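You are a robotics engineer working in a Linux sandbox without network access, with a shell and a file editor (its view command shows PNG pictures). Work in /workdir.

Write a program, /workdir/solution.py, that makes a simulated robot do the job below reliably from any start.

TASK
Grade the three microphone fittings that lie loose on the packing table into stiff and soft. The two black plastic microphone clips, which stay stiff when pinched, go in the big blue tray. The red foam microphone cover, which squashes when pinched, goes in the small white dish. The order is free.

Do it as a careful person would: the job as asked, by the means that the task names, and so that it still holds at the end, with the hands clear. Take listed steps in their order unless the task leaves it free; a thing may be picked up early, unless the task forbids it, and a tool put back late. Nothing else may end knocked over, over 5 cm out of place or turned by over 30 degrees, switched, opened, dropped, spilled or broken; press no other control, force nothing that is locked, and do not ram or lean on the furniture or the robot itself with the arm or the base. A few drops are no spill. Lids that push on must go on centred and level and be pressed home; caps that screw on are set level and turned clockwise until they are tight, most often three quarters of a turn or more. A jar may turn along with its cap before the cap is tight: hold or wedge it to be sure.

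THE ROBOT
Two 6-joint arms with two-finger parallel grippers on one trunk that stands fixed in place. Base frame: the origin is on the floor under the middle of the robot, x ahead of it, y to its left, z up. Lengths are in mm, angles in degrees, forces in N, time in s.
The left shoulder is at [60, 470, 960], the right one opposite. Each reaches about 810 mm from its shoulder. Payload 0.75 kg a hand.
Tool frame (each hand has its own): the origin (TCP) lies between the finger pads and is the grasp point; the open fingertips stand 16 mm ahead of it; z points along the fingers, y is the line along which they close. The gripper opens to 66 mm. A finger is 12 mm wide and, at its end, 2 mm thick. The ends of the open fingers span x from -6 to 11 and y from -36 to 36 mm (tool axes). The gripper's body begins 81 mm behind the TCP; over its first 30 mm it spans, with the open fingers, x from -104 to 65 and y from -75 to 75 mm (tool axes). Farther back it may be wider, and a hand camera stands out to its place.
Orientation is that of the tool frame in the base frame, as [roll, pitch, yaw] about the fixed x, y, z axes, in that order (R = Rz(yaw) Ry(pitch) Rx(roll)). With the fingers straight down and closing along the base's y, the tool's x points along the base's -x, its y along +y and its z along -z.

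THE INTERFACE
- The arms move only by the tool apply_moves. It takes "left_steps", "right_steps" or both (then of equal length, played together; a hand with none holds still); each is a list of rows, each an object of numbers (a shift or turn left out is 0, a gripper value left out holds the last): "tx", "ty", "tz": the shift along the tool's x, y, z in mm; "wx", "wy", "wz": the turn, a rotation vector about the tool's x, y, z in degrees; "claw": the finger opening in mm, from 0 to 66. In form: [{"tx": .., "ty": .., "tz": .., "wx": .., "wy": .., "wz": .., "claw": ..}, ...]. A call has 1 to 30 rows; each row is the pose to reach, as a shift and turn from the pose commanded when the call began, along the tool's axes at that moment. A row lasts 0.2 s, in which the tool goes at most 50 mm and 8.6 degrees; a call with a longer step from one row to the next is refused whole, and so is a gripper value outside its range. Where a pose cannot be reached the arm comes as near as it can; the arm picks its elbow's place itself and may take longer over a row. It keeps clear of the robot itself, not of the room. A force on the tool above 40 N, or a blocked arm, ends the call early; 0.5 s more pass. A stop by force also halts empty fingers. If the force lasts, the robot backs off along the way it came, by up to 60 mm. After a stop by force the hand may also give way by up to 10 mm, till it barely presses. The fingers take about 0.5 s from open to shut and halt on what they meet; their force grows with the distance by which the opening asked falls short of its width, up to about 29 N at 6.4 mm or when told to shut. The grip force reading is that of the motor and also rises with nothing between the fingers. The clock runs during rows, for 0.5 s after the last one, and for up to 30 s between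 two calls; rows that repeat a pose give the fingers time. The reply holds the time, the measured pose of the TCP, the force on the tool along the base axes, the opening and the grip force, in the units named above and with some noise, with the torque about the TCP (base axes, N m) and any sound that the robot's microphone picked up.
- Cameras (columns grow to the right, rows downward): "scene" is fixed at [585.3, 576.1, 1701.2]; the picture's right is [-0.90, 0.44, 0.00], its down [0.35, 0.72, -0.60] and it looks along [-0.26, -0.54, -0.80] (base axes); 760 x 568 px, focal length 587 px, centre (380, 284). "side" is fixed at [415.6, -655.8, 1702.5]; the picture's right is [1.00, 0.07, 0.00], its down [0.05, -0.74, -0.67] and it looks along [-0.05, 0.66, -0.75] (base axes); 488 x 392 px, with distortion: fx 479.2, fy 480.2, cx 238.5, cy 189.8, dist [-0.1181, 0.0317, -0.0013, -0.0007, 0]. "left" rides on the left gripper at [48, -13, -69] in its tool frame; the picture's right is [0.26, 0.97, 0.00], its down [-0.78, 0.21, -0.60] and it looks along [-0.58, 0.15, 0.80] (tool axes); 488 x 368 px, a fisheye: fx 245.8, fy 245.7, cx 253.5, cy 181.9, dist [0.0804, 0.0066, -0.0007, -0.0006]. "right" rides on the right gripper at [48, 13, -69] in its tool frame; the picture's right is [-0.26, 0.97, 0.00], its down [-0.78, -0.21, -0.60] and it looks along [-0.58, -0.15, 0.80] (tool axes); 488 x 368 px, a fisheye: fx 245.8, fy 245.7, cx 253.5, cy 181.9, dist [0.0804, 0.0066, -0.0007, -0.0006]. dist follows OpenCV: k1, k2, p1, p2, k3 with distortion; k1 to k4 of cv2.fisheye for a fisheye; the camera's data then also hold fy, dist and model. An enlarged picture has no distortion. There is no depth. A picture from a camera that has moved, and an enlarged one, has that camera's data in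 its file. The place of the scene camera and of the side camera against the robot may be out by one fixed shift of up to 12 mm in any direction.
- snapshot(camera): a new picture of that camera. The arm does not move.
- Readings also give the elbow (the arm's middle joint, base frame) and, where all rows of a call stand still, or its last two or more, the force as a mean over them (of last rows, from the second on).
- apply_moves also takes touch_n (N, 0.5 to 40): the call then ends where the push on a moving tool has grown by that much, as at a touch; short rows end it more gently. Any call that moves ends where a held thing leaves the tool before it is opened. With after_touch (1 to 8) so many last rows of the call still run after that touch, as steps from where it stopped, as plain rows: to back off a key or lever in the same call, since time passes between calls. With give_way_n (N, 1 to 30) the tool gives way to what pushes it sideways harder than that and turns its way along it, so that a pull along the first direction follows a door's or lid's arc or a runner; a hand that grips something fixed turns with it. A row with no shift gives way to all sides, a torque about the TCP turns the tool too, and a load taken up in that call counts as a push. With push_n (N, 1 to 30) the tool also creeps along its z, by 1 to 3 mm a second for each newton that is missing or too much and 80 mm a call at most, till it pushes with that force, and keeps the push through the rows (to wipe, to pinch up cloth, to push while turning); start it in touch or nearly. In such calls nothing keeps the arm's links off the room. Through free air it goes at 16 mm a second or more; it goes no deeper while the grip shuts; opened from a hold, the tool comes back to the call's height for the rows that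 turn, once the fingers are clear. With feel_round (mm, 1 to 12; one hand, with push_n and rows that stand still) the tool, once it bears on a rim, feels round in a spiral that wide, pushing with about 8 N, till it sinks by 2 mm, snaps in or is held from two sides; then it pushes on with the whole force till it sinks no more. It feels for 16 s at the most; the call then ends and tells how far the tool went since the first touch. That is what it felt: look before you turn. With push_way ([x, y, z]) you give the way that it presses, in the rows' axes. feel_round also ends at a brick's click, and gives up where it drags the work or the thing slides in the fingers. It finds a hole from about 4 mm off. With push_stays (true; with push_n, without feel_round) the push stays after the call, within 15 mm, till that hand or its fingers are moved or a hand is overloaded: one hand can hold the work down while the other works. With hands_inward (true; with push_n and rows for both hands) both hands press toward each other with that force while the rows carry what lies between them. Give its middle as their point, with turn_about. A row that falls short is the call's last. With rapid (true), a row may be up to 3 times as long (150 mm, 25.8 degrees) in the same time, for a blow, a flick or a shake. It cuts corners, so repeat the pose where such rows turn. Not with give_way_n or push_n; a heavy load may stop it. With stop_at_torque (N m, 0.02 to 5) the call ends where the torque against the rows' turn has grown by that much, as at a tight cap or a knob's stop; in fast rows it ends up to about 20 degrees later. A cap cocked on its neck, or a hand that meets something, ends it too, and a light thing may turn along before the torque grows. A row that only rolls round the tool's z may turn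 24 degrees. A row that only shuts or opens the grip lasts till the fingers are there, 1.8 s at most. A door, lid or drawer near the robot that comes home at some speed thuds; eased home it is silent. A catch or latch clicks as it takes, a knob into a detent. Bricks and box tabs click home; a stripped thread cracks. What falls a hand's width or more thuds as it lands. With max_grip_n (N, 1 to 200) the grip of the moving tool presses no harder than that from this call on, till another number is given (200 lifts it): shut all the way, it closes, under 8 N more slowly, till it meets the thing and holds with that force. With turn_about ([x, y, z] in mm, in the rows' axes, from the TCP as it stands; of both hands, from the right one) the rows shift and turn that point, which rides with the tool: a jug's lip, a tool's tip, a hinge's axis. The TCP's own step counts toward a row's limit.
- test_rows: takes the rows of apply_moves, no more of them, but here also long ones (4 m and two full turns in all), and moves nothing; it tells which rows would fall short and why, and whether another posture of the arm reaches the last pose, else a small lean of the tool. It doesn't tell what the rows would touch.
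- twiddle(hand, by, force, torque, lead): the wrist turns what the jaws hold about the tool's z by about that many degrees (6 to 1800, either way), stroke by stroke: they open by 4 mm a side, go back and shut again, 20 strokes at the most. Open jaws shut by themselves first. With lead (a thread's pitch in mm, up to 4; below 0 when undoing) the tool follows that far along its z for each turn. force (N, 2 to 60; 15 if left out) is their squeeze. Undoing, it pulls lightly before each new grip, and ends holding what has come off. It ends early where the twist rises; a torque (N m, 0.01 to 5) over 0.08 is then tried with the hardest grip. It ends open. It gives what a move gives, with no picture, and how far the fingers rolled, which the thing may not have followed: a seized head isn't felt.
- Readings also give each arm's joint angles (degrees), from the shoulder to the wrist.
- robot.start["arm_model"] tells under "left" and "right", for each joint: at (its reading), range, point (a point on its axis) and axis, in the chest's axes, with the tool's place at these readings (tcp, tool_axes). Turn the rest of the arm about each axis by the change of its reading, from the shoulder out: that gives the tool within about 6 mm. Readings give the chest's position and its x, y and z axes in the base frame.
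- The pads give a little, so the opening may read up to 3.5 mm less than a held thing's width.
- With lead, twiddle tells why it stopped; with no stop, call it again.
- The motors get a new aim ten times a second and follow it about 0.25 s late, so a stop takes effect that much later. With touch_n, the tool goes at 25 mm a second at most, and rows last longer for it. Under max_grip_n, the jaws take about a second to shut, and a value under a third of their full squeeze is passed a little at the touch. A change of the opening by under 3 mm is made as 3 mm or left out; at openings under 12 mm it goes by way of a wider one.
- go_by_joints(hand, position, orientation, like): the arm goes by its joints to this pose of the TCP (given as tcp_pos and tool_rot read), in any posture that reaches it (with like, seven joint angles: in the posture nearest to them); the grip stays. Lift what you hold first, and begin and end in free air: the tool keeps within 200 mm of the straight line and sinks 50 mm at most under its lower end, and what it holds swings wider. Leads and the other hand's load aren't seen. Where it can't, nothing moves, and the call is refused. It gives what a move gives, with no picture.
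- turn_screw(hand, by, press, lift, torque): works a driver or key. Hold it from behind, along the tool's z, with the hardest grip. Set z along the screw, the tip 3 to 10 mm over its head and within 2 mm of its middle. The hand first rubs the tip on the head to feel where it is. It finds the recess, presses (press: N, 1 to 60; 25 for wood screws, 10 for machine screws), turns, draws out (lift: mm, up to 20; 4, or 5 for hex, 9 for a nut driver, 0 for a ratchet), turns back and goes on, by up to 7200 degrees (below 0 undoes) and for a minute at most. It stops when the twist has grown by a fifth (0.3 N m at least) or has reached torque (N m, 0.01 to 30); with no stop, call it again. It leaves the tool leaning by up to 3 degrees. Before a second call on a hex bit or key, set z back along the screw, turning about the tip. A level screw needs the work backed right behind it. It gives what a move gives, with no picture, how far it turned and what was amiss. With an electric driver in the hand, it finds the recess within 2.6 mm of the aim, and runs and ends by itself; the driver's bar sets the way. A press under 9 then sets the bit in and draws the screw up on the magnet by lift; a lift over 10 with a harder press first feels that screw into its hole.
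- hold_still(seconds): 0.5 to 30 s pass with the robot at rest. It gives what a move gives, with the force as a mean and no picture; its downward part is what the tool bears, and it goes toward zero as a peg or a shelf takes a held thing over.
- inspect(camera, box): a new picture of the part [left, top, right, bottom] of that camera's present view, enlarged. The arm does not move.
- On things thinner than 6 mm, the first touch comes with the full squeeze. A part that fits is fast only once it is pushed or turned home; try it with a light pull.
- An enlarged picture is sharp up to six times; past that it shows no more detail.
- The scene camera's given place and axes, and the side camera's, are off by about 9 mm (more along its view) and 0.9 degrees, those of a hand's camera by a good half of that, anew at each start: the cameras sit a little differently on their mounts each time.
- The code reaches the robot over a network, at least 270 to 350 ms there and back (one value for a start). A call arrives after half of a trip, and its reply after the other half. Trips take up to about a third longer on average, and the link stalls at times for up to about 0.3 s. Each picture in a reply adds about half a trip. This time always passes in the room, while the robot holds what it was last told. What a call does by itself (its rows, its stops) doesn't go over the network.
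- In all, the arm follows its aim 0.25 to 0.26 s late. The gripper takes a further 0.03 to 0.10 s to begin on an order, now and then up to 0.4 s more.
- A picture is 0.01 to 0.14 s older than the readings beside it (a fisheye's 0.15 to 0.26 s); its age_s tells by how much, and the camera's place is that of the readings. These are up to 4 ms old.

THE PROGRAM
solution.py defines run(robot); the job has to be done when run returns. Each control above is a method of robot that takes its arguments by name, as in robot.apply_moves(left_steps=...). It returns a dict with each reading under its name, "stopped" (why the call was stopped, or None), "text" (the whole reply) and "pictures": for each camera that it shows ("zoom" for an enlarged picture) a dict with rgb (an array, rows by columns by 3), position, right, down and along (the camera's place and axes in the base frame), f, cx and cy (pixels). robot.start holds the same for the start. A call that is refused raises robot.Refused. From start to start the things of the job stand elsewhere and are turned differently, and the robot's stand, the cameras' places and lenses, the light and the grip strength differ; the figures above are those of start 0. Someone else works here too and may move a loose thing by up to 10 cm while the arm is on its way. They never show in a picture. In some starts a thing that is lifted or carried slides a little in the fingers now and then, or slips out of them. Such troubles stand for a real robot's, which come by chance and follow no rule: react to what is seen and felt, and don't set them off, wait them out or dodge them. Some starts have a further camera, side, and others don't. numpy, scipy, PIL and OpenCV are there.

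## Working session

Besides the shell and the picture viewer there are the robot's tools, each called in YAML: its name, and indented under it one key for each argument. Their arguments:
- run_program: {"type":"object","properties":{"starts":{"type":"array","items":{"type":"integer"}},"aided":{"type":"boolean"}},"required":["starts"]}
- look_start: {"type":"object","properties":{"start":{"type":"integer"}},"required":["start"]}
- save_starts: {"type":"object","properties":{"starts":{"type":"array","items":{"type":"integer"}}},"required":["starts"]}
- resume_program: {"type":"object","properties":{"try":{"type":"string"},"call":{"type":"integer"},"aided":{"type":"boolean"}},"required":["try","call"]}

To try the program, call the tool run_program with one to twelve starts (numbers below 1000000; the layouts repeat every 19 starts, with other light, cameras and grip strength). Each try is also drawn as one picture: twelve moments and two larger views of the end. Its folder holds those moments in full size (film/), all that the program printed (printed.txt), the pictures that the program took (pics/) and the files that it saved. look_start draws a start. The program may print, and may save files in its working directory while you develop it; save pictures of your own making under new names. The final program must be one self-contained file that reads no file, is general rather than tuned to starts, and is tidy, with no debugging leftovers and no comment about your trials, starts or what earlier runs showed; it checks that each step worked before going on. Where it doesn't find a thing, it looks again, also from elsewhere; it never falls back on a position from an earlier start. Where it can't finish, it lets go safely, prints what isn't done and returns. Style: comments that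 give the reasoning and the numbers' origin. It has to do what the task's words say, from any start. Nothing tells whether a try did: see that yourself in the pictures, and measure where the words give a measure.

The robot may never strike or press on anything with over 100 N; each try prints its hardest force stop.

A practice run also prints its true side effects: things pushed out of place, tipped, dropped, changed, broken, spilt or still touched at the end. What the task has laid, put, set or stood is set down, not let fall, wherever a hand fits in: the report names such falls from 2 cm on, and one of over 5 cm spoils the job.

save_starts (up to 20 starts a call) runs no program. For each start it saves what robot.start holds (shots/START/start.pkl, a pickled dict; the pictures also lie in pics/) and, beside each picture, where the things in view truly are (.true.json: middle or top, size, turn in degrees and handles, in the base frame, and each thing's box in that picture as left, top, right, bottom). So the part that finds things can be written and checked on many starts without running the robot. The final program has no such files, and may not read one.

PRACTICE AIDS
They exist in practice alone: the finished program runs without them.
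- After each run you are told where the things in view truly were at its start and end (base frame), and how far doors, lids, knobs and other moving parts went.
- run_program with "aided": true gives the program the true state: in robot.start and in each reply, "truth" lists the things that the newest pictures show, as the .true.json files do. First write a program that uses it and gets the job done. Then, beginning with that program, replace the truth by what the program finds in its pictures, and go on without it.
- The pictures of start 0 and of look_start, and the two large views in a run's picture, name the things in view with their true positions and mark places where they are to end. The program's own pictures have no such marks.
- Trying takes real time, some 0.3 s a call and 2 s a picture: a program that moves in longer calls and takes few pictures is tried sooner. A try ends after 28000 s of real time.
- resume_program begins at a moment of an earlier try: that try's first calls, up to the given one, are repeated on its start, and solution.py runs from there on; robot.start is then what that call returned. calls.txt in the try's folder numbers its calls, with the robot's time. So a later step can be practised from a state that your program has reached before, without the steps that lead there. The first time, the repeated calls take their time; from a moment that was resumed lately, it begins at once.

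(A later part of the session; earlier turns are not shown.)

```bash
cd /workdir/dev; cat p1_shapes.py p2_vision.py
```

```text
"""Grade three microphone fittings: the two stiff clips go in the blue tray, the soft foam cover in the white dish.

The fixed cameras tell roughly where things are. The left hand's camera, calibrated on its own fingers and on
the level tray, then measures each thing by laying its known outline on the picture. The left arm does all the
carrying, since the fittings lie on its side; it leans the tool where it would not reach otherwise.
Lengths are in mm, angles in degrees, forces in N. Poses are in the base frame unless a comment says otherwise.
"""
from collections import namedtuple
from contextlib import suppress
from itertools import product

import cv2
import numpy as np
from scipy.ndimage import map_coordinates, maximum_filter
from scipy.optimize import least_squares
from scipy.spatial.transform import Rotation

TABLE = 860.0                       # height of the table top; each look corrects the hand's height against it
FLOOR = 3.0                         # thickness of the tray's and the dish's floor
SHOULDER = np.array([60.0, 470.0, 960.0])   # the left one
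FARTHEST = 740.0                    # from there to a thing, seen from above, with the tool leaning by 45 degrees
UP = np.array([0.0, 0.0, 1.0])
DOWNWARD = np.diag([-1.0, 1.0, -1.0])   # the tool with its fingers straight down, closing along y


# ---------------------------------------------------------------- geometry

Pose = namedtuple("Pose", "tcp axes")


def turn(vector):
    return Rotation.from_rotvec(vector, degrees=True).as_matrix()


def turn_vector(matrix):
    return Rotation.from_matrix(matrix).as_rotvec(degrees=True)


def wrap(angle):
    return (angle + 180) % 360 - 180


def norm(v):
    return np.linalg.norm(v, axis=-1)


def unit(v):
    return v / (norm(v)[..., None] + 1e-9)


def within_reach(points):
    return norm((points - SHOULDER)[..., :2]) < FARTHEST


def box(x, y, z):
    return np.array(list(product(x, y, z)), float)


def barrel(profile, sides=20):
    """Corners of a round body about z, from (radius, z) pairs."""
    angles = np.arange(sides) * 2 * np.pi / sides
    return np.array([[r * np.cos(a), r * np.sin(a), z] for r, z in profile for a in angles])


def box_distance(beyond):
    """Signed distance from a box, given how far the points lie beyond its faces along each axis."""
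    return norm(np.maximum(beyond, 0)) + np.minimum(beyond.max(-1), 0)


# ---------------------------------------------------------------- the things

def redness(rgb):
    return (rgb[..., 0] - rgb[..., 1]) / (rgb[..., 0] + rgb[..., 1] + 20)


def blueness(rgb):
    return (rgb[..., 2] - rgb[..., 0]) / (rgb[..., 2] + rgb[..., 0] + 20)


def yellowness(rgb):
    return (np.minimum(rgb[..., 0], 1.3 * rgb[..., 1]) - rgb[..., 2]) / (rgb[..., 0] + rgb[..., 2] + 20)


def lightness(rgb):
    """Low on black plastic and on the clip's brass ring, which reflect little blue; high on table, tray and foam."""
    return np.maximum(rgb[..., 2], rgb[..., 0] - rgb[..., 1])


def darkness(rgb):
    """The root makes the step from black plastic to a shadow count more than that from shadow to light."""
    return -np.sqrt(lightness(rgb) / 255)


# One way in which a thing can rest: its turn, the yaws that look different, where the pads go (own frame),
# the own axis along which they close (None: any level one) and the width there.
Rest = namedtuple("Rest", "turn yaws hold closing width")
# A kind of thing: convex parts about its middle, the colour measure that rises on it, and its ways to rest.
Kind = namedtuple("Kind", "name parts colour rests")

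# All sizes are measured in enlarged pictures of the things.
# A clip is a U of three plates, a hinge block and a round stem; its y runs from the U to the stem.
CLIP = Kind("clip", [box((13.8, 17), (-30, -7), (-19, 19)), box((-17, -13.8), (-30, -7), (-19, 19)),
                     box((-13, 13), (-8.4, -4.5), (-20, 20)), box((-6, 6), (-4.5, 8.7), (-6.7, 6.7)),
                     barrel([(10.9, 8.7), (10.9, 30)], 12)[:, [0, 2, 1]]], darkness,
            [Rest(turn([-15.2, 0, 0]), range(0, 360, 10), (0, -16, 7), (1, 0, 0), 34),       # on the U's edge
             Rest(turn([-9.2, 0, 0]) @ turn([0, 90, 0]), range(0, 360, 10), (-6, -10, 0), (0, 0, 1), 39),  # on a plate
             Rest(turn([90, 0, 0]), range(0, 180, 10), (0, 17, 0), None, 22),                # stem up
             Rest(turn([-90, 0, 0]), range(0, 180, 10), (0, -15, 0), (1, 0, 0), 34)])        # stem down
RING = (0.0, 28.0, 0.0)             # middle of the brass ring at the stem's end
# The cover is a barrel, 65 wide and 70 long, with its opening at +z.
FOAM = Kind("foam cover", [barrel([(18.2, -35), (26, -27), (29.5, -19), (31.8, -11), (32.5, -4), (32.2, 5),
                                   (31, 15), (28.3, 25), (24.6, 35)])], redness,
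            [Rest(np.eye(3), [0], (0, 0, 21), None, 60),                                     # standing
             Rest(turn([0, 90, 0]), range(0, 360, 15), (-17, 0, 0), (0, 1, 0), 58)])         # lying
TRAY = Kind("blue tray", [box((-140, 140), (-110, 110), (-25, 25))], blueness,
            [Rest(np.eye(3), range(0, 180, 5), None, None, None)])
DISH = Kind("white dish", [box((-65, 65), (-50, 50), (-7, 7))], darkness,
            [Rest(np.eye(3), np.arange(0, 180, 2.5), None, None, None)])
DISH_MOUTH = box((-62, 62), (-47, 47), (6.9, 7))    # from above, the shaded inner walls end here at the bright rim
WALL = 3.0                          # thickness of the tray's and the dish's walls


class Thing:
    """A thing that rests on the table at (x, y), turned by yaw. Its score tells how well it fitted a picture."""

    def __init__(self, kind, rest, x, y, yaw, score=0.0):
        self.kind, self.rest, self.yaw, self.score = kind, rest, yaw, score
        self.corners = np.vstack(kind.parts)
        self.axes = turn(yaw * UP) @ rest.turn
        self.middle = np.array([x, y, TABLE - (self.corners @ self.axes[2]).min()])

    def moved(self, dx, dy, dyaw=0.0, score=0.0):
        return Thing(self.kind, self.rest, self.middle[0] + dx, self.middle[1] + dy, self.yaw + dyaw, score)

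    def to_base(self, points):
        return np.asarray(points, float) @ self.axes.T + self.middle

    def to_own(self, points):
        return (points - self.middle) @ self.axes

    def parts(self):
        return [self.to_base(part) for part in self.kind.parts]

    def points(self):
        return self.to_base(self.corners)

    def apart(self, other):
        return norm((self.middle - other.middle)[:2])

    def inside_by(self, points):
        """For a tray or dish: how far the points lie inside its walls, seen from above."""
        return -box_distance((np.abs(self.to_own(points)) - self.corners.max(0) + WALL)[..., :2])

    def wall_distance(self, points):
        """For a tray or dish: how far the points are from its walls."""
        across = np.abs(self.inside_by(points) + WALL / 2) - WALL / 2
        return box_distance(np.stack([across, points[..., 2] - self.points()[:, 2].max()], -1))

    def distance(self, points):
        """How far the points are from the solid box or cylinder round this thing."""
        own, half = np.abs(self.to_own(points)), self.corners.max(0)
        if self.kind is FOAM:
            own, half = np.stack([norm(own[..., :2]), own[..., 2]], -1), half[1:]
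        return box_distance(own - half)


# ---------------------------------------------------------------- the gripper (tool frame)

PAD = np.array([2.5, 0.0, 10.0])    # middle of the patch near the fingertips that does the holding
FULL_GAP = 66.0


def finger_pair(gap, sections):
    """Corners of both fingers, from cross-sections (z, x span, y span beyond half the gap)."""
    finger = np.vstack([box(x, np.add(y, gap / 2), [z]) for z, x, y in sections])
    return [finger, finger * [1, -1, 1]]


def finger_tips(gap):
    """The last 40 mm of the fingers are clean wedges, measured in the hand camera's pictures."""
    return finger_pair(gap, [(16.6, (-2.4, 7.4), (0.1, 1.6)), (-24, (-17, 15.8), (4.1, 19.1))])


def finger_parts(gap):
    """The whole fingers, measured in side views: wedge, shank, and the bulge on the hand camera's side."""
    return (finger_tips(gap)
            + finger_pair(gap, [(-24, (-17, 16), (4, 19)), (-38, (-23, 19), (5, 26)), (-55, (-29, 19), (5, 27)),
                                (-80, (-22, 20), (5, 27))])
            + finger_pair(gap, [(-33, (0, 16), (4, 25)), (-41, (0, 26), (4, 27)), (-50, (0, 29), (4, 27)),
                                (-58, (0, 26), (4, 27)), (-80, (0, 21), (4, 27))]))


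def gripper_points(gap):
    """Points on the gripper that can meet something: finger edges, rail, hand camera and the box opposite."""
    points = [np.linspace(part[:4], part[4:], 7).reshape(-1, 3) for part in finger_tips(gap)]
    points += [part[part[:, 2] > -60] for part in finger_parts(gap)[2:]]
    points += [box((-20, 20), np.linspace(-76, 76, 9), [-72]), box((42, 58), (-26, -13, 0), [-69]),
               box([66], (-26, -13, 0), [-80]), box((-105, -80), (-26, 0, 26), [-96])]
    return np.vstack(points)


# ---------------------------------------------------------------- cameras

# The true hand is some millimetres and up to 6 degrees off its reading. Its error is kept as three numbers: how
# much higher it is, and its tilt about x and y. The rest needs no estimate, as things are measured from the hand.
# A fitting's size in the picture tells the height; only the large tray tells the tilt.
DOUBT_BY_FITTING = (5.0, 0.1, 0.1)
DOUBT_BY_TRAY = (5.0, 2.0, 2.0)


def corrected(pose, error):
    return Pose(pose.tcp + error[0] * UP, turn([*error[1:], 0]) @ pose.axes)


class View:
    """A picture with the place and axes (right, down, along as columns) of its camera."""

    def __init__(self, picture):
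        self.rgb = picture["rgb"].astype(np.float32)
        self.eye = np.array(picture["position"], float)
        self.axes = Rotation.from_matrix(np.c_[picture["right"], picture["down"], picture["along"]]).as_matrix()
        self.focal = np.array([picture["f"], picture.get("fy", picture["f"])])
        self.centre = np.array([picture["cx"], picture["cy"]]) - 0.5    # array indices count from a pixel's middle
        self.fisheye = picture.get("model") == "fisheye"
        self.dist = picture.get("dist")
        self.clear = np.ones(self.rgb.shape[:2], np.float32)            # 1 where the picture shows the room

    def project(self, points):
        x, y, z = np.moveaxis((points - self.eye) @ self.axes, -1, 0)
        if self.fisheye:
            radius = np.hypot(x, y) + 1e-9
            angle = np.minimum(np.arctan2(radius, z), 1.7)              # the lens model folds back farther out
            scale = angle * np.polyval([*self.dist[::-1], 1], angle ** 2) / radius
            x, y = x * scale, y * scale
        else:
            x, y = x / np.maximum(z, 1), y / np.maximum(z, 1)
            if self.dist is not None:
                k1, k2, p1, p2, k3 = self.dist
                r2 = np.minimum(x * x + y * y, 1)
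                gain = np.polyval([k3, k2, k1, 1], r2)
                x, y = (x * gain + 2 * p1 * x * y + p2 * (r2 + 2 * x * x),
                        y * gain + 2 * p2 * x * y + p1 * (r2 + 2 * y * y))
        return np.stack([x, y], -1) * self.focal + self.centre

    def shows(self, thing):
        """The share of a thing's outline that lies in the clear part of the picture."""
        return float(sample(self.clear, self.project(outline(thing.parts(), self.eye, 5)[0])).mean())

    def slant(self, thing):
        """How far from straight above the thing is seen."""
        return np.degrees(np.arccos(unit(self.eye - thing.middle)[2]))

    def hide(self, parts, margin):
        """Mark what these convex parts cover, and margin pixels round it, as not clear."""
        covered = np.zeros(self.clear.shape, np.uint8)
        for part in parts:
            cv2.fillPoly(covered, [np.round(self.project(outline([part], self.eye, 3)[0])).astype(np.int32)], 1)
        self.clear[cv2.dilate(covered, disc(margin)) > 0] = 0


class HandView(View):
    """A picture of the left hand's camera, placed by the tool's reading, the mount and the hand's error."""

    # Where the camera is said to sit in the tool frame; the given camera data are the tool's reading times this.
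    SAID_EYE = np.array([47.5, -12.7, -68.4])
    SAID_AXES = Rotation.from_matrix([[0.2559, -0.7757, -0.5769], [0.9667, 0.2053, 0.1528],
                                      [0.0, -0.5968, 0.8024]]).as_matrix()
    LENS_CIRCLE = 285               # px; the picture's corners beyond it are black

    def __init__(self, picture, mount):
        """mount: the camera's true shift and turn from where it is said to sit. It starts in the tool frame."""
        super().__init__(picture)
        axes = self.axes @ self.SAID_AXES.T
        self.reading = Pose(self.eye - axes @ self.SAID_EYE, axes)
        rows, columns = np.indices(self.clear.shape)
        self.clear[np.hypot(columns - self.centre[0], rows - self.centre[1]) > self.LENS_CIRCLE] = 0
        self.mount = mount
        self.in_tool_frame()

    def place(self, tcp, axes):
        self.eye = tcp + axes @ (self.SAID_EYE + self.mount[:3])
        self.axes = axes @ turn(self.mount[3:]) @ self.SAID_AXES

    def in_tool_frame(self):
        self.place(np.zeros(3), np.eye(3))

    def in_base_frame(self, error):
        self.place(*corrected(self.reading, error))


def disc(radius):
    return cv2.getStructuringElement(cv2.MORPH_ELLIPSE, (2 * int(radius) + 1,) * 2)


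def sample(image, pixels, outside=0.0):
    return map_coordinates(image, [pixels[..., 1], pixels[..., 0]], order=1, cval=outside)


def ramp(value, low, high):
    return np.clip((value - low) / (high - low), 0, 1)


# ---------------------------------------------------------------- finding things

class Sheet:
    """A view laid out on a level plane, so that a thing has about its true size wherever it is."""

    def __init__(self, view, height, step, near=None):
        """It spans the table as far as the left arm reaches, or 20 cm round where a thing was."""
        self.view, self.height, self.step = view, height, step
        self.low, high = ((240, -420), (780, 600)) if near is None else near.middle[:2] + [[-200], [200]]
        x, y = np.meshgrid(*[np.arange(a, b, step) for a, b in zip(self.low, high)])
        self.points = np.stack([x, y, np.full_like(x, height)], -1)
        pixels = view.project(self.points).astype(np.float32)
        self.rgb = cv2.remap(view.rgb, pixels, None, cv2.INTER_LINEAR, borderMode=cv2.BORDER_REPLICATE)
        self.clear = cv2.remap(view.clear, pixels, None, cv2.INTER_LINEAR)
        # 1 within a ring's radius of brass, which reads 0.3 and more in yellowness; the table reads under 0.18.
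        self.brass = cv2.dilate(cv2.blur(ramp(yellowness(self.rgb), 0.2, 0.3), (2, 2)), disc(11 / step))

    def to_base(self, cell):
        return self.low + self.step * np.asarray(cell, float)

    def to_cells(self, points):
        """Where the lines of sight through these points cross the sheet."""
        eye = self.view.eye
        crossing = eye + (points - eye) * (self.height - eye[2]) / (points[..., 2:] - eye[2])
        return (crossing[..., :2] - self.low) / self.step

    def evidence(self, kind):
        """+1 where the colour is that of the kind, -1 where it is not, 0 where nothing is seen.

        Foam reads 0.5 and more in redness, the tray 0.25 (in a glint) and more in blueness, the table under
        0.15 in both. A clip is under 0.4 as light as the ground round it, even in the gripper's shadow; that
        ground is what is left when all dark patches narrower than 60 mm are filled in.
        """
        red, blue = redness(self.rgb), blueness(self.rgb)
        if kind is CLIP:
            light = cv2.convertScaleAbs(lightness(self.rgb))
            ground = cv2.morphologyEx(light, cv2.MORPH_CLOSE, disc(30 / self.step))
            like = ramp(light / (ground + 1.0), 0.62, 0.38) * ramp(np.maximum(red, blue), 0.4, 0.26)
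        else:
            like = ramp(red, 0.22, 0.38) if kind is FOAM else ramp(blue, 0.1, 0.22)
        return ((2 * like - 1) * self.clear).astype(np.float32)

    def match(self, evidence, thing, reach, band):
        """Slide the thing's silhouette by up to reach; it scores 1 if it is all its colour and a band round it none."""
        outlines = [cv2.convexHull(self.to_cells(part).astype(np.float32))[:, 0] for part in thing.parts()]
        border, slide = int(band / self.step) + 1, int(reach / self.step)
        corner = np.floor(np.vstack(outlines).min(0)).astype(int) - border
        size = np.ceil(np.vstack(outlines).max(0)).astype(int) + border + 1 - corner
        inside = np.zeros(size[::-1], np.uint8)
        for polygon in outlines:
            cv2.fillConvexPoly(inside, np.round((polygon - corner) * 16).astype(np.int32), 255, cv2.LINE_AA, 4)
        inside = (inside > 200).astype(np.uint8)
        around = cv2.dilate(inside, disc(border - 1)) - inside
        weights = (inside / inside.sum() - around / around.sum()).astype(np.float32) / 2
        shift = np.c_[np.eye(2), slide - corner]
        patch = cv2.warpAffine(evidence, shift, tuple(size + 2 * slide), flags=cv2.INTER_NEAREST)
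        scores = cv2.matchTemplate(patch, weights, cv2.TM_CCORR)
        if thing.kind is CLIP:      # its shadow can be as dark as it is; the ring then tells where the stem lies
            shift[:, 2] = slide - self.to_cells(thing.to_base(RING))
            scores += 0.25 * cv2.warpAffine(self.brass, shift, scores.shape)
        _, score, _, cell = cv2.minMaxLoc(scores)
        return thing.moved(*(np.array(cell) - slide) * self.step, score=score)


def find_fittings(view, kind, error=None, expected=()):
    """Things of this kind in the view, the best first; error is the hand's, for a hand view.

    Each blob of the right colour and size is tried with the silhouette of every rest and yaw. The likeliest few,
    and the expected things as they last lay, are then laid on the picture's edges. The score is the mean of both fits.
    """
    size = np.vstack(kind.parts).max(0).mean()      # about the radius of the blob it makes
    sheet = Sheet(view, TABLE + size, 1.25)
    evidence = sheet.evidence(kind)
    blobs = (cv2.GaussianBlur(evidence, (0, 0), 0.5 * size / sheet.step)
             - cv2.GaussianBlur(evidence, (0, 0), 1.3 * size / sheet.step))
    peaks = np.argwhere((blobs == maximum_filter(blobs, int(2 * size / sheet.step))) & (blobs > 0.25))
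    likely = [sheet.match(evidence, thing, 15, 5) for thing in expected if view.shows(thing) > 0.5]
    for row, column in sorted(peaks, key=lambda cell: -blobs[tuple(cell)])[:8]:
        x, y = sheet.to_base((column, row))
        tries = [sheet.match(evidence, Thing(kind, rest, x, y, yaw), 20, 5) for rest in kind.rests for yaw in rest.yaws]
        likely += distinct(tries, lambda a, b: a.rest is b.rest and abs(wrap(a.yaw - b.yaw)) < 60)[:5]
    found = []
    for thing in likely:
        if thing.score > 0.45:
            fitted, _ = measure(view, thing, error, DOUBT_BY_FITTING)
            unusual = 0.1 * (thing.rest is not kind.rests[0])       # a shadow in a clip's U can mimic another rest
            found.append(fitted.moved(0, 0, score=(thing.score + fitted.score) / 2 - unusual))
    return distinct([thing for thing in found if thing.score > 0.5],     # one thing on each line of sight
                    lambda a, b: norm(np.cross(a.middle - b.middle, unit(b.middle - view.eye))) < 1.2 * size)


def distinct(things, alike):
    """The things, best first, without those that are like a better one."""
    kept = []
    for thing in sorted(things, key=lambda thing: -thing.score):
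        if not any(alike(thing, other) for other in kept):
            kept.append(thing)
    return kept


def find_tray(view, near=None):
    """The tray: the largest blue patch, or the best match within 13 cm and 20 degrees of where it was."""
    sheet = Sheet(view, TABLE + 25, 4.0)
    evidence = sheet.evidence(TRAY)
    if near is None:
        _, _, _, cell = cv2.minMaxLoc(cv2.GaussianBlur(evidence, (0, 0), 60 / sheet.step))
        guesses = [Thing(TRAY, TRAY.rests[0], *sheet.to_base(cell), yaw) for yaw in TRAY.rests[0].yaws]
    else:
        guesses = [near.moved(0, 0, yaw) for yaw in range(-20, 21, 4)]
    tray = max((sheet.match(evidence, guess, 130, 16) for guess in guesses), key=lambda thing: thing.score)
    return tray if tray.score > 0.3 else None


def find_dish(view, near=None, credit=0.0):
    """The dish: a bright, plain floor inside a rim that shows as a bright line on all four sides.

    Its colour is no help, as the table can be just as white in strong light. What foam or fingers hide of it
    does not count, up to half of each side; the rest is given the credit, where a clear line scores 1.
    """
    sheet = Sheet(view, TABLE + 14, 1.5, near)
    light = cv2.GaussianBlur(sheet.rgb.min(-1), (0, 0), 0.6)
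    light /= np.percentile(light, 75) + 1                   # the bare table, which fills most of the sheet
    seen = cv2.erode(sheet.clear * within_reach(sheet.points) * (redness(sheet.rgb) < 0.25), disc(2))
    pale = cv2.erode(ramp(light, 0.35, 0.6), disc(1)) * seen
    long, short = (np.vstack(DISH.parts).max(0)[:2] - WALL / 2) / sheet.step
    span = int(np.hypot(*light.shape))
    best = None
    for yaw in DISH.rests[0].yaws:
        spin = cv2.getRotationMatrix2D((light.shape[1] / 2, light.shape[0] / 2), yaw, 1)
        spin[:, 2] += (span - np.array(light.shape[::-1])) / 2
        image, counts, usable = (cv2.warpAffine(layer, spin, (span, span)) for layer in (light, seen, pale))

        def mean(layer, size):
            share = cv2.blur(counts, size)
            return (cv2.blur(layer, size) + credit * np.maximum(0.5 - share, 0)) / np.maximum(share, 0.5)

        sides, lines = [], 0
        for axis, offset, length in ((1, long, short), (0, short, long)):
            ridge = 2 * image - np.roll(image, 2, axis) - np.roll(image, -2, axis)
            line = ramp(ridge, 0.02, 0.2) * usable
            along = mean(line, (2, int(1.8 * length)) if axis else (int(1.8 * length), 2))
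            sides += [np.roll(along, int(round(way * offset)), axis) for way in (-1, 1)]
            lines = lines + line
        floor = mean(usable * (1 - np.minimum(3 * lines, 1)), (int(1.7 * long), int(1.6 * short)))
        _, score, _, cell = cv2.minMaxLoc(np.sqrt(np.sqrt(np.abs(np.prod(sides, axis=0)))) * floor)
        if best is None or score > best.score:
            x, y = sheet.to_base(cv2.invertAffineTransform(spin) @ [cell[0] - 0.5, cell[1] - 0.5, 1])
            best = Thing(DISH, DISH.rests[0], x, y, yaw, score=score)
    return best if best.score > 0.2 else None


# ---------------------------------------------------------------- measuring things

def outline(parts, eye, spacing):
    """Points along the silhouette of some convex parts as seen from eye, and its direction at each."""
    ahead = np.vstack(parts).mean(0) - eye
    across = unit(np.cross(ahead, [0.3, 0.5, 0.8]))
    frame = np.c_[across, np.cross(unit(ahead), across), ahead / norm(ahead) ** 2]

    def flat(points):               # in mm at the parts' distance
        seen = (points - eye) @ frame
        return seen[:, :2] / seen[:, 2:]

    hulls = [part[cv2.convexHull(flat(part).astype(np.float32), returnPoints=False)[:, 0]] for part in parts]
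    points, directions = [], []
    for hull in hulls:
        edges = np.roll(hull, -1, 0) - hull
        counts = np.maximum(1, np.round(norm(edges) / spacing)).astype(int)
        edge = np.repeat(np.arange(len(hull)), counts)
        on = hull[edge] + edges[edge] * np.concatenate([(np.arange(n) + 0.5) / n for n in counts])[:, None]
        free = np.ones(len(on), bool)
        for other in hulls:
            if other is not hull:   # drop what lies within another part, or within 0.7 mm of it
                corners = flat(other)
                sides, reach = unit(np.roll(corners, -1, 0) - corners), flat(on)[:, None] - corners
                free &= (sides[:, 0] * reach[..., 1] - sides[:, 1] * reach[..., 0]).min(1) < -0.7
        points.append(on[free])
        directions.append(unit(edges[edge][free]))
    return np.vstack(points), np.vstack(directions)


def pixels_and_normals(view, points, directions):
    pixels = view.project(points)
    tangents = unit(view.project(points + 0.1 * directions) - pixels)
    return pixels, np.c_[tangents[:, 1], -tangents[:, 0]]       # the normals point outward


def find_edges(view, colour, points, directions, reach):
    """Search up to reach pixels across an outline for where the colour measure drops outward.

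    Gives the pixels found, the normals, which points are in clear view, and which of those have an edge.
    """
    pixels, normals = pixels_and_normals(view, points, directions)
    offsets = np.arange(-reach - 1.5, reach + 1.6, 0.5)
    profile = sample(colour, pixels[:, None] + normals[:, None] * offsets[:, None], np.nan)
    drops, offsets = np.nan_to_num(profile[:, :-6] - profile[:, 6:]), offsets[3:-3]     # over 3 px, the blur
    best = np.argmax(drops * (1 - 0.3 * (offsets / reach) ** 2), 1)
    drop = drops[np.arange(len(best)), best]
    weights = np.maximum(drops - 0.6 * drop[:, None], 0) * (np.abs(offsets - offsets[best][:, None]) <= 3)
    found = pixels + normals * ((weights * offsets).sum(1) / (weights.sum(1) + 1e-9))[:, None]
    visible = (sample(view.clear, pixels) > 0.9) & (sample(view.clear, found) > 0.9)
    return found, normals, visible, visible & (drop > 0.09)


def fit_outline(view, parts, colour, spacing, arrange, spread, reaches):
    """Find the parameters, each within about its spread of 0, that lay a body's outline on its edges.

    arrange(parameters) places the view and gives the body's axes and middle. The search narrows through reaches.
    Returns the parameters and the share of the visible outline that ends within 1.5 px of an edge.
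    """
    scaled = np.zeros(len(spread))
    for reach in reaches:
        axes, middle = arrange(scaled * spread)
        points, directions = outline(parts, (view.eye - middle) @ axes, spacing)
        found, normals, visible, good = find_edges(view, colour, points @ axes.T + middle, directions @ axes.T, reach)

        def misses(scaled):
            axes, middle = arrange(scaled * spread)
            return ((view.project(points @ axes.T + middle) - found) * normals).sum(1)[good]

        def residuals(scaled):      # a Cauchy loss lets wrong edges (shadows, neighbours) fade out
            width, miss = max(1.0, reach / 4), misses(scaled)
            return np.r_[0.5 * np.sign(miss) * np.sqrt(np.log1p((miss / width) ** 2)), scaled]

        scaled = least_squares(residuals, scaled, method="lm", max_nfev=12 * len(spread)).x
    return scaled * spread, (np.abs(misses(scaled)) < 1.5).sum() / max(visible.sum(), 1)


def measure(view, thing, error=None, doubt=None):
    """Refine where a thing stands; for a hand view also the hand's error, each part within about its doubt.

    Returns the thing, with its score now the share of its visible outline that fits, and the error.
    """
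    def arrange(values):
        if error is not None:
            view.in_base_frame(error + values[3:])
        return turn(values[2] * UP) @ thing.axes, thing.middle + [*values[:2], 0]

    spread = np.r_[15.0, 15.0, 15.0, [] if error is None else doubt]
    parts = [DISH_MOUTH] if thing.kind is DISH else thing.kind.parts
    large = thing.kind is TRAY or thing.kind is DISH
    spacing, reaches = (4.0, (24, 16, 10, 6, 4, 3)) if large else (1.5, (9, 7, 5, 3, 3))
    values, share = fit_outline(view, parts, thing.kind.colour(view.rgb), spacing, arrange, spread, reaches)
    arrange(np.zeros(len(spread)))
    return thing.moved(*values[:3], score=share), None if error is None else error + values[3:]


def calibrate_mount(pictures):
    """The hand camera's true shift and turn on its mount, from the open fingers' outline; None if they don't fit.

    The fingers stay put in the picture while the table moves, so the brightest of several pictures shows them clean.
    The mount is off by up to about 10 mm and half a degree, enough to miss a fitting.
    """
    view = HandView({**pictures[0], "rgb": np.max([picture["rgb"] for picture in pictures], axis=0)}, np.zeros(6))
    dark, tips = darkness(view.rgb), finger_tips(FULL_GAP)
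    points, directions = outline(tips, view.eye, 1.5)
    points, directions = points[points[:, 2] > -18], directions[points[:, 2] > -18]
    _, normals = pixels_and_normals(view, points, directions)
    shifts = box(*[np.arange(-16, 17, 2)] * 3)
    pixels = view.project(points - shifts[:, None])
    contrast = (sample(dark, pixels - 3 * normals) - sample(dark, pixels + 3 * normals)).mean(1)
    rough = np.r_[shifts[contrast.argmax()], 0, 0, 0]

    def arrange(values):
        view.mount = rough + values
        view.in_tool_frame()
        return np.eye(3), np.zeros(3)

    arrange(np.zeros(6))
    view.hide(finger_parts(FULL_GAP)[2:], 8)        # where the wedges join the shanks there is no edge
    values, share = fit_outline(view, tips, dark, 0.7, arrange, np.repeat([4.0, 0.4], 3), (6, 4, 3))
    return rough + values if share > 0.7 else None
```

```bash
cd /workdir/dev; cat p3_arm.py p4_plan.py
```

```text
# ---------------------------------------------------------------- the arms

WRIST = 200.0                       # from the TCP back to the wrist's centre, by the arm model
REACH = 592.0                       # of 606; with a straighter elbow, friction alone reads as 40 N and stops a move
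TWIST_LIMIT = 130.0                 # the wrist rolls by 175 either way, and leaning sideways uses up some of it
LEAN_LIMIT = 65.0                   # from upright; beyond it the gripper's body would hang low over the table
FULL_SQUEEZE = 200                  # lifts the limit on the grip, which then gives its 29 N
BRISK, CARRYING, SLOW = 35.0, 20.0, 8.0     # mm in a row of 0.2 s


class Mishap(Exception):
    """A step did not work out; the job takes stock and goes on from there."""


class ForceStop(Mishap):
    """The robot ended a move, as its force reading passed the limit."""


def azimuth(point):
    return np.degrees(np.arctan2(point[1] - SHOULDER[1], point[0] - SHOULDER[0]))


def leaned(axes, point, angle):
    """The tool at a point, turned so that its fingers point that much farther away from the shoulder."""
    return turn(angle * unit(np.cross(point - SHOULDER, UP))) @ axes


def upright(point, twist=0.0):
    """Fingers straight down; without twist the wrist's roll is in its middle and the camera faces outward."""
    return turn((azimuth(point) + twist) * UP) @ DOWNWARD


def backed(pose, distance):
    return Pose(pose.tcp - distance * pose.axes[:, 2], pose.axes)


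def raised(pose, height):
    return Pose(np.r_[pose.tcp[:2], max(pose.tcp[2], height)], pose.axes)


def angle_between(axes, other):
    return norm(turn_vector(axes @ other.T))


def difference(pose, other):
    """Millimetres or degrees, whichever is more: a degree moves the gripper's near parts by about a millimetre."""
    return max(norm(pose.tcp - other.tcp), angle_between(pose.axes, other.axes))


def to_numbers(pose):
    """TCP, lean and spin. Between two such sets the wrist never rolls through its stop."""
    fingers = pose.axes[:, 2]
    lean = unit(np.cross(fingers, UP)) * np.degrees(np.arccos(np.clip(-fingers[2], -1, 1)))
    twist = turn_vector(turn(-lean) @ pose.axes @ upright(pose.tcp).T)[2]
    return np.r_[pose.tcp, lean[:2], azimuth(pose.tcp) + twist]


def from_numbers(numbers):
    return Pose(numbers[:3], turn([*numbers[3:5], 0]) @ turn(numbers[5] * UP) @ DOWNWARD)


class Arm:
    """Moves a hand between true poses, which are its readings corrected by the error that the camera has found."""

    def __init__(self, robot, side):
        self.robot, self.side, self.reply = robot, side, robot.start
        self.error = np.zeros(3)

    def reading(self):
        angles = self.reply[self.side + "_tool_rot"]
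        return Pose(np.array(self.reply[self.side + "_tcp_pos"], float),
                    Rotation.from_euler("xyz", angles, degrees=True).as_matrix())

    def pose(self):
        return corrected(self.reading(), self.error)

    def gap(self):
        return self.reply[self.side + "_finger_gap"]

    def stretch(self, pose):
        """How far the wrist is from the shoulder at this pose."""
        return norm(backed(corrected(pose, -self.error), WRIST).tcp - SHOULDER)

    def lean_needed(self, pose):
        for lean in range(61):
            axes = leaned(pose.axes, pose.tcp, lean)
            if self.stretch(Pose(pose.tcp, axes)) <= REACH or axes[2, 2] > -np.cos(np.radians(LEAN_LIMIT)):
                break
        return lean

    def in_reach(self, pose):
        return Pose(pose.tcp, leaned(pose.axes, pose.tcp, self.lean_needed(pose)))

    def play(self, rows, **options):
        try:
            self.reply = self.robot.apply_moves(**{self.side + "_steps": rows}, **options)
        except self.robot.Refused as refusal:
            raise Mishap(f"a move was refused: {refusal}") from refusal
        self.check_reply()

    def check_reply(self):
        reason = self.reply["stopped"]
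        if reason:
            raise (ForceStop if "force" in reason else Mishap)(f"the {self.side} hand was {reason}")

    def open(self, gap, force=FULL_SQUEEZE):
        for _ in range(3):
            with suppress(ForceStop):       # the arm stands still, so that was friction; but it halts the fingers
                self.play([{"claw": float(gap)}] * 2, max_grip_n=force)
                return

    def shut(self, force):
        self.open(0, force)

    def glide(self, goal, step):
        """Command the change from the present reading to the goal, along a straight line."""
        start, end = to_numbers(self.reading()), to_numbers(corrected(goal, -self.error))
        change = np.abs(end - start)
        count = max(norm(change[:3]) / step, (norm(change[3:5]) + change[5]) / 7)     # a row may turn by 8.6
        path = [from_numbers(numbers) for numbers in np.linspace(start, end, int(count) + 2)]
        for first in range(0, len(path) - 1, 20):       # 20 rows keep a call's turn under half a circle
            origin = path[first]
            changes = [np.r_[(pose.tcp - origin.tcp) @ origin.axes, turn_vector(origin.axes.T @ pose.axes)]
                       for pose in path[first + 1:first + 21]]
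            self.play([dict(zip(("tx", "ty", "tz", "wx", "wy", "wz"), row.tolist())) for row in changes])

    def go(self, goal, step, within, tries=6):
        """Go to a pose. Friction leaves the hand up to 3 cm short where a joint reverses, so the rest is made up."""
        for _ in range(tries):
            try:
                self.glide(goal, step)
            except ForceStop:       # on the way straight up there is nothing to run into, so that was friction
                way = goal.tcp - self.pose().tcp
                if way[2] < norm(way[:2]):
                    raise
            if norm(self.pose().tcp - goal.tcp) < within:
                return True
        return False

    def rise(self, height, step, within):
        """Go straight up. On a slanted way the shoulder's friction would let the hand drag along low at first."""
        if self.pose().tcp[2] < height - within:
            self.go(self.in_reach(raised(self.pose(), height)), step, within)


# ---------------------------------------------------------------- planning

PLAY = 8.0                          # on each side between a thing and the fingers that come to take it
LET_GO = 5.0                        # and between it and the fingers that have let it go
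ROOM = 12.0                         # wished for between the gripper or its load and anything else
TIP_ROOM = 4.0                      # between the fingertips and what a thing rests on

# square: the tool's axes without roll. As the pads shut they square a thing up, so it rides in the hand as it lay
# in these axes; load and middle are its corners and middle then, in the tool frame.
Grasp = namedtuple("Grasp", "thing pose gap release_gap square load middle")
Release = namedtuple("Release", "pose thing")


def room_left(points, obstacles):
    """The least distance from the obstacles, for each set of points."""
    distances = [obstacle.distance(points).min(-1) for obstacle in obstacles]
    return np.min(distances + [np.full(points.shape[:-2], ROOM)], axis=0)


def plan_grasp(arm, thing, obstacles, lean):
    """The best way to take a thing, or None. With the tool pitched by lean it can be set down level.

    The costs are in degrees of roll, which tips the thing as the fingers shut and is used only to reach far ones.
    """
    hold = thing.to_base(thing.rest.hold)
    gap, release_gap = (min(thing.rest.width + 2 * play, FULL_GAP) for play in (PLAY, LET_GO))
    if thing.rest.closing is None:
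        twists = np.arange(-90, 91, 15)
    else:
        x, y, _ = thing.axes @ thing.rest.closing
        twists = wrap(np.degrees(np.arctan2(y, x)) - azimuth(hold) + np.array([-90, 90]))
    body, present = gripper_points(gap), arm.pose().axes
    best, least = None, np.inf
    for twist, pitch, roll in product(twists[np.abs(twists) < TWIST_LIMIT], range(-20, 45, 4), range(-30, 31, 3)):
        square = upright(hold, twist) @ turn([0, -pitch, 0])
        axes = square @ turn([roll, 0, 0])
        points = hold + (body - PAD) @ axes.T
        rise = max(0, TABLE + TIP_ROOM - points[:, 2].min())
        pose = Pose(hold - axes @ PAD + rise * UP, axes)
        cost = (abs(roll) + 0.3 * abs(pitch - lean) + 2 * rise + 0.03 * abs(twist)
                + 0.05 * angle_between(axes, present))       # a plan is not changed for a trifle
        if cost < least and arm.stretch(pose) <= REACH:
            room = room_left(points + rise * UP, obstacles)
            cost += 0.4 * (ROOM - room) ** 2
            if cost < least and room > 0:
                held = (np.vstack([thing.points(), thing.middle]) - hold) @ square + (hold - pose.tcp) @ axes
                best, least = Grasp(thing, pose, gap, release_gap, square, held[:-1], held[-1]), cost
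    return best


def plan_release(arm, grasp, home, obstacles):
    """The best way to set the held thing on the floor of its home, or None. The costs are in degrees of its tilt."""
    spots = home.to_base(box(*[np.linspace(-half, half, 61) for half in home.corners.max(0)[:2]], [0]))
    corner, body = near_part(home), gripper_points(grasp.release_gap)
    spin_now = to_numbers(Pose(grasp.pose.tcp, grasp.square))[5]
    best, least = None, np.inf
    for tilt, twist in product(range(0, 61, 4), range(-120, 121, 15)):
        spin = azimuth(corner) + twist - spin_now
        axes = leaned(turn(spin * UP) @ grasp.square, corner, tilt)
        load, gripper = grasp.load @ axes.T, body @ axes.T
        base_cost = tilt + 0.03 * abs(twist)
        if base_cost >= least or gripper[:, 2].min() < load[:, 2].min():
            continue
        tcps = spots - axes @ grasp.middle
        tcps[:, 2] = TABLE + FLOOR - load[:, 2].min()
        tcps = tcps[arm.stretch(Pose(tcps, axes)) <= REACH]
        inside = home.inside_by(tcps[:, None] + load).min(1)
        tcps, inside = tcps[inside > 0], inside[inside > 0]
        by_walls = np.minimum(np.minimum(inside, ROOM), home.wall_distance(tcps[:, None] + gripper).min(1))
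        by_others = room_left(tcps[:, None] + np.vstack([gripper, load]), obstacles)    # a nudge matters less here
        costs = (base_cost + 0.4 * (ROOM - by_walls) ** 2 + 0.15 * (ROOM - by_others) ** 2
                 + 0.02 * norm((tcps + axes @ grasp.middle - corner)[:, :2]))
        costs[np.minimum(by_walls, by_others) <= 0] = np.inf
        if len(costs) and costs.min() < least:
            tcp, least = tcps[costs.argmin()], costs.min()
            shift = tcp + axes @ grasp.middle - grasp.thing.middle
            best = Release(Pose(tcp, axes), grasp.thing.moved(*shift[:2], spin))
    return best


def near_part(home):
    """Where things go in a tray or dish: the point nearest to the shoulder that is 65 mm from its outsides."""
    limit = np.maximum(home.corners.max(0) - 65, 0)
    return home.to_base(np.clip(home.to_own(SHOULDER), -limit, limit))


def vantage(arm, point, distance):
    """A pose from which the camera sees a point, as nearly from above as the arm's reach allows.

    The fingers hide what lies over 25 degrees ahead of the tool's axis and the picture ends 6 behind it,
    so the point is put at 13. A point far out of reach is brought closer.
    """
    outward = (point - SHOULDER) * [1, 1, 0]
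    point = point - unit(outward) * max(0, norm(outward) - FARTHEST - 50)
    for lean in range(-6, 50, 2):
        axes = leaned(upright(point), point, lean)
        sight = axes @ turn([0, -13, 0])[:, 2]
        pose = Pose(point - distance * sight - axes @ HandView.SAID_EYE, axes)
        if arm.stretch(pose) <= REACH - 10:
            break
    return pose
```

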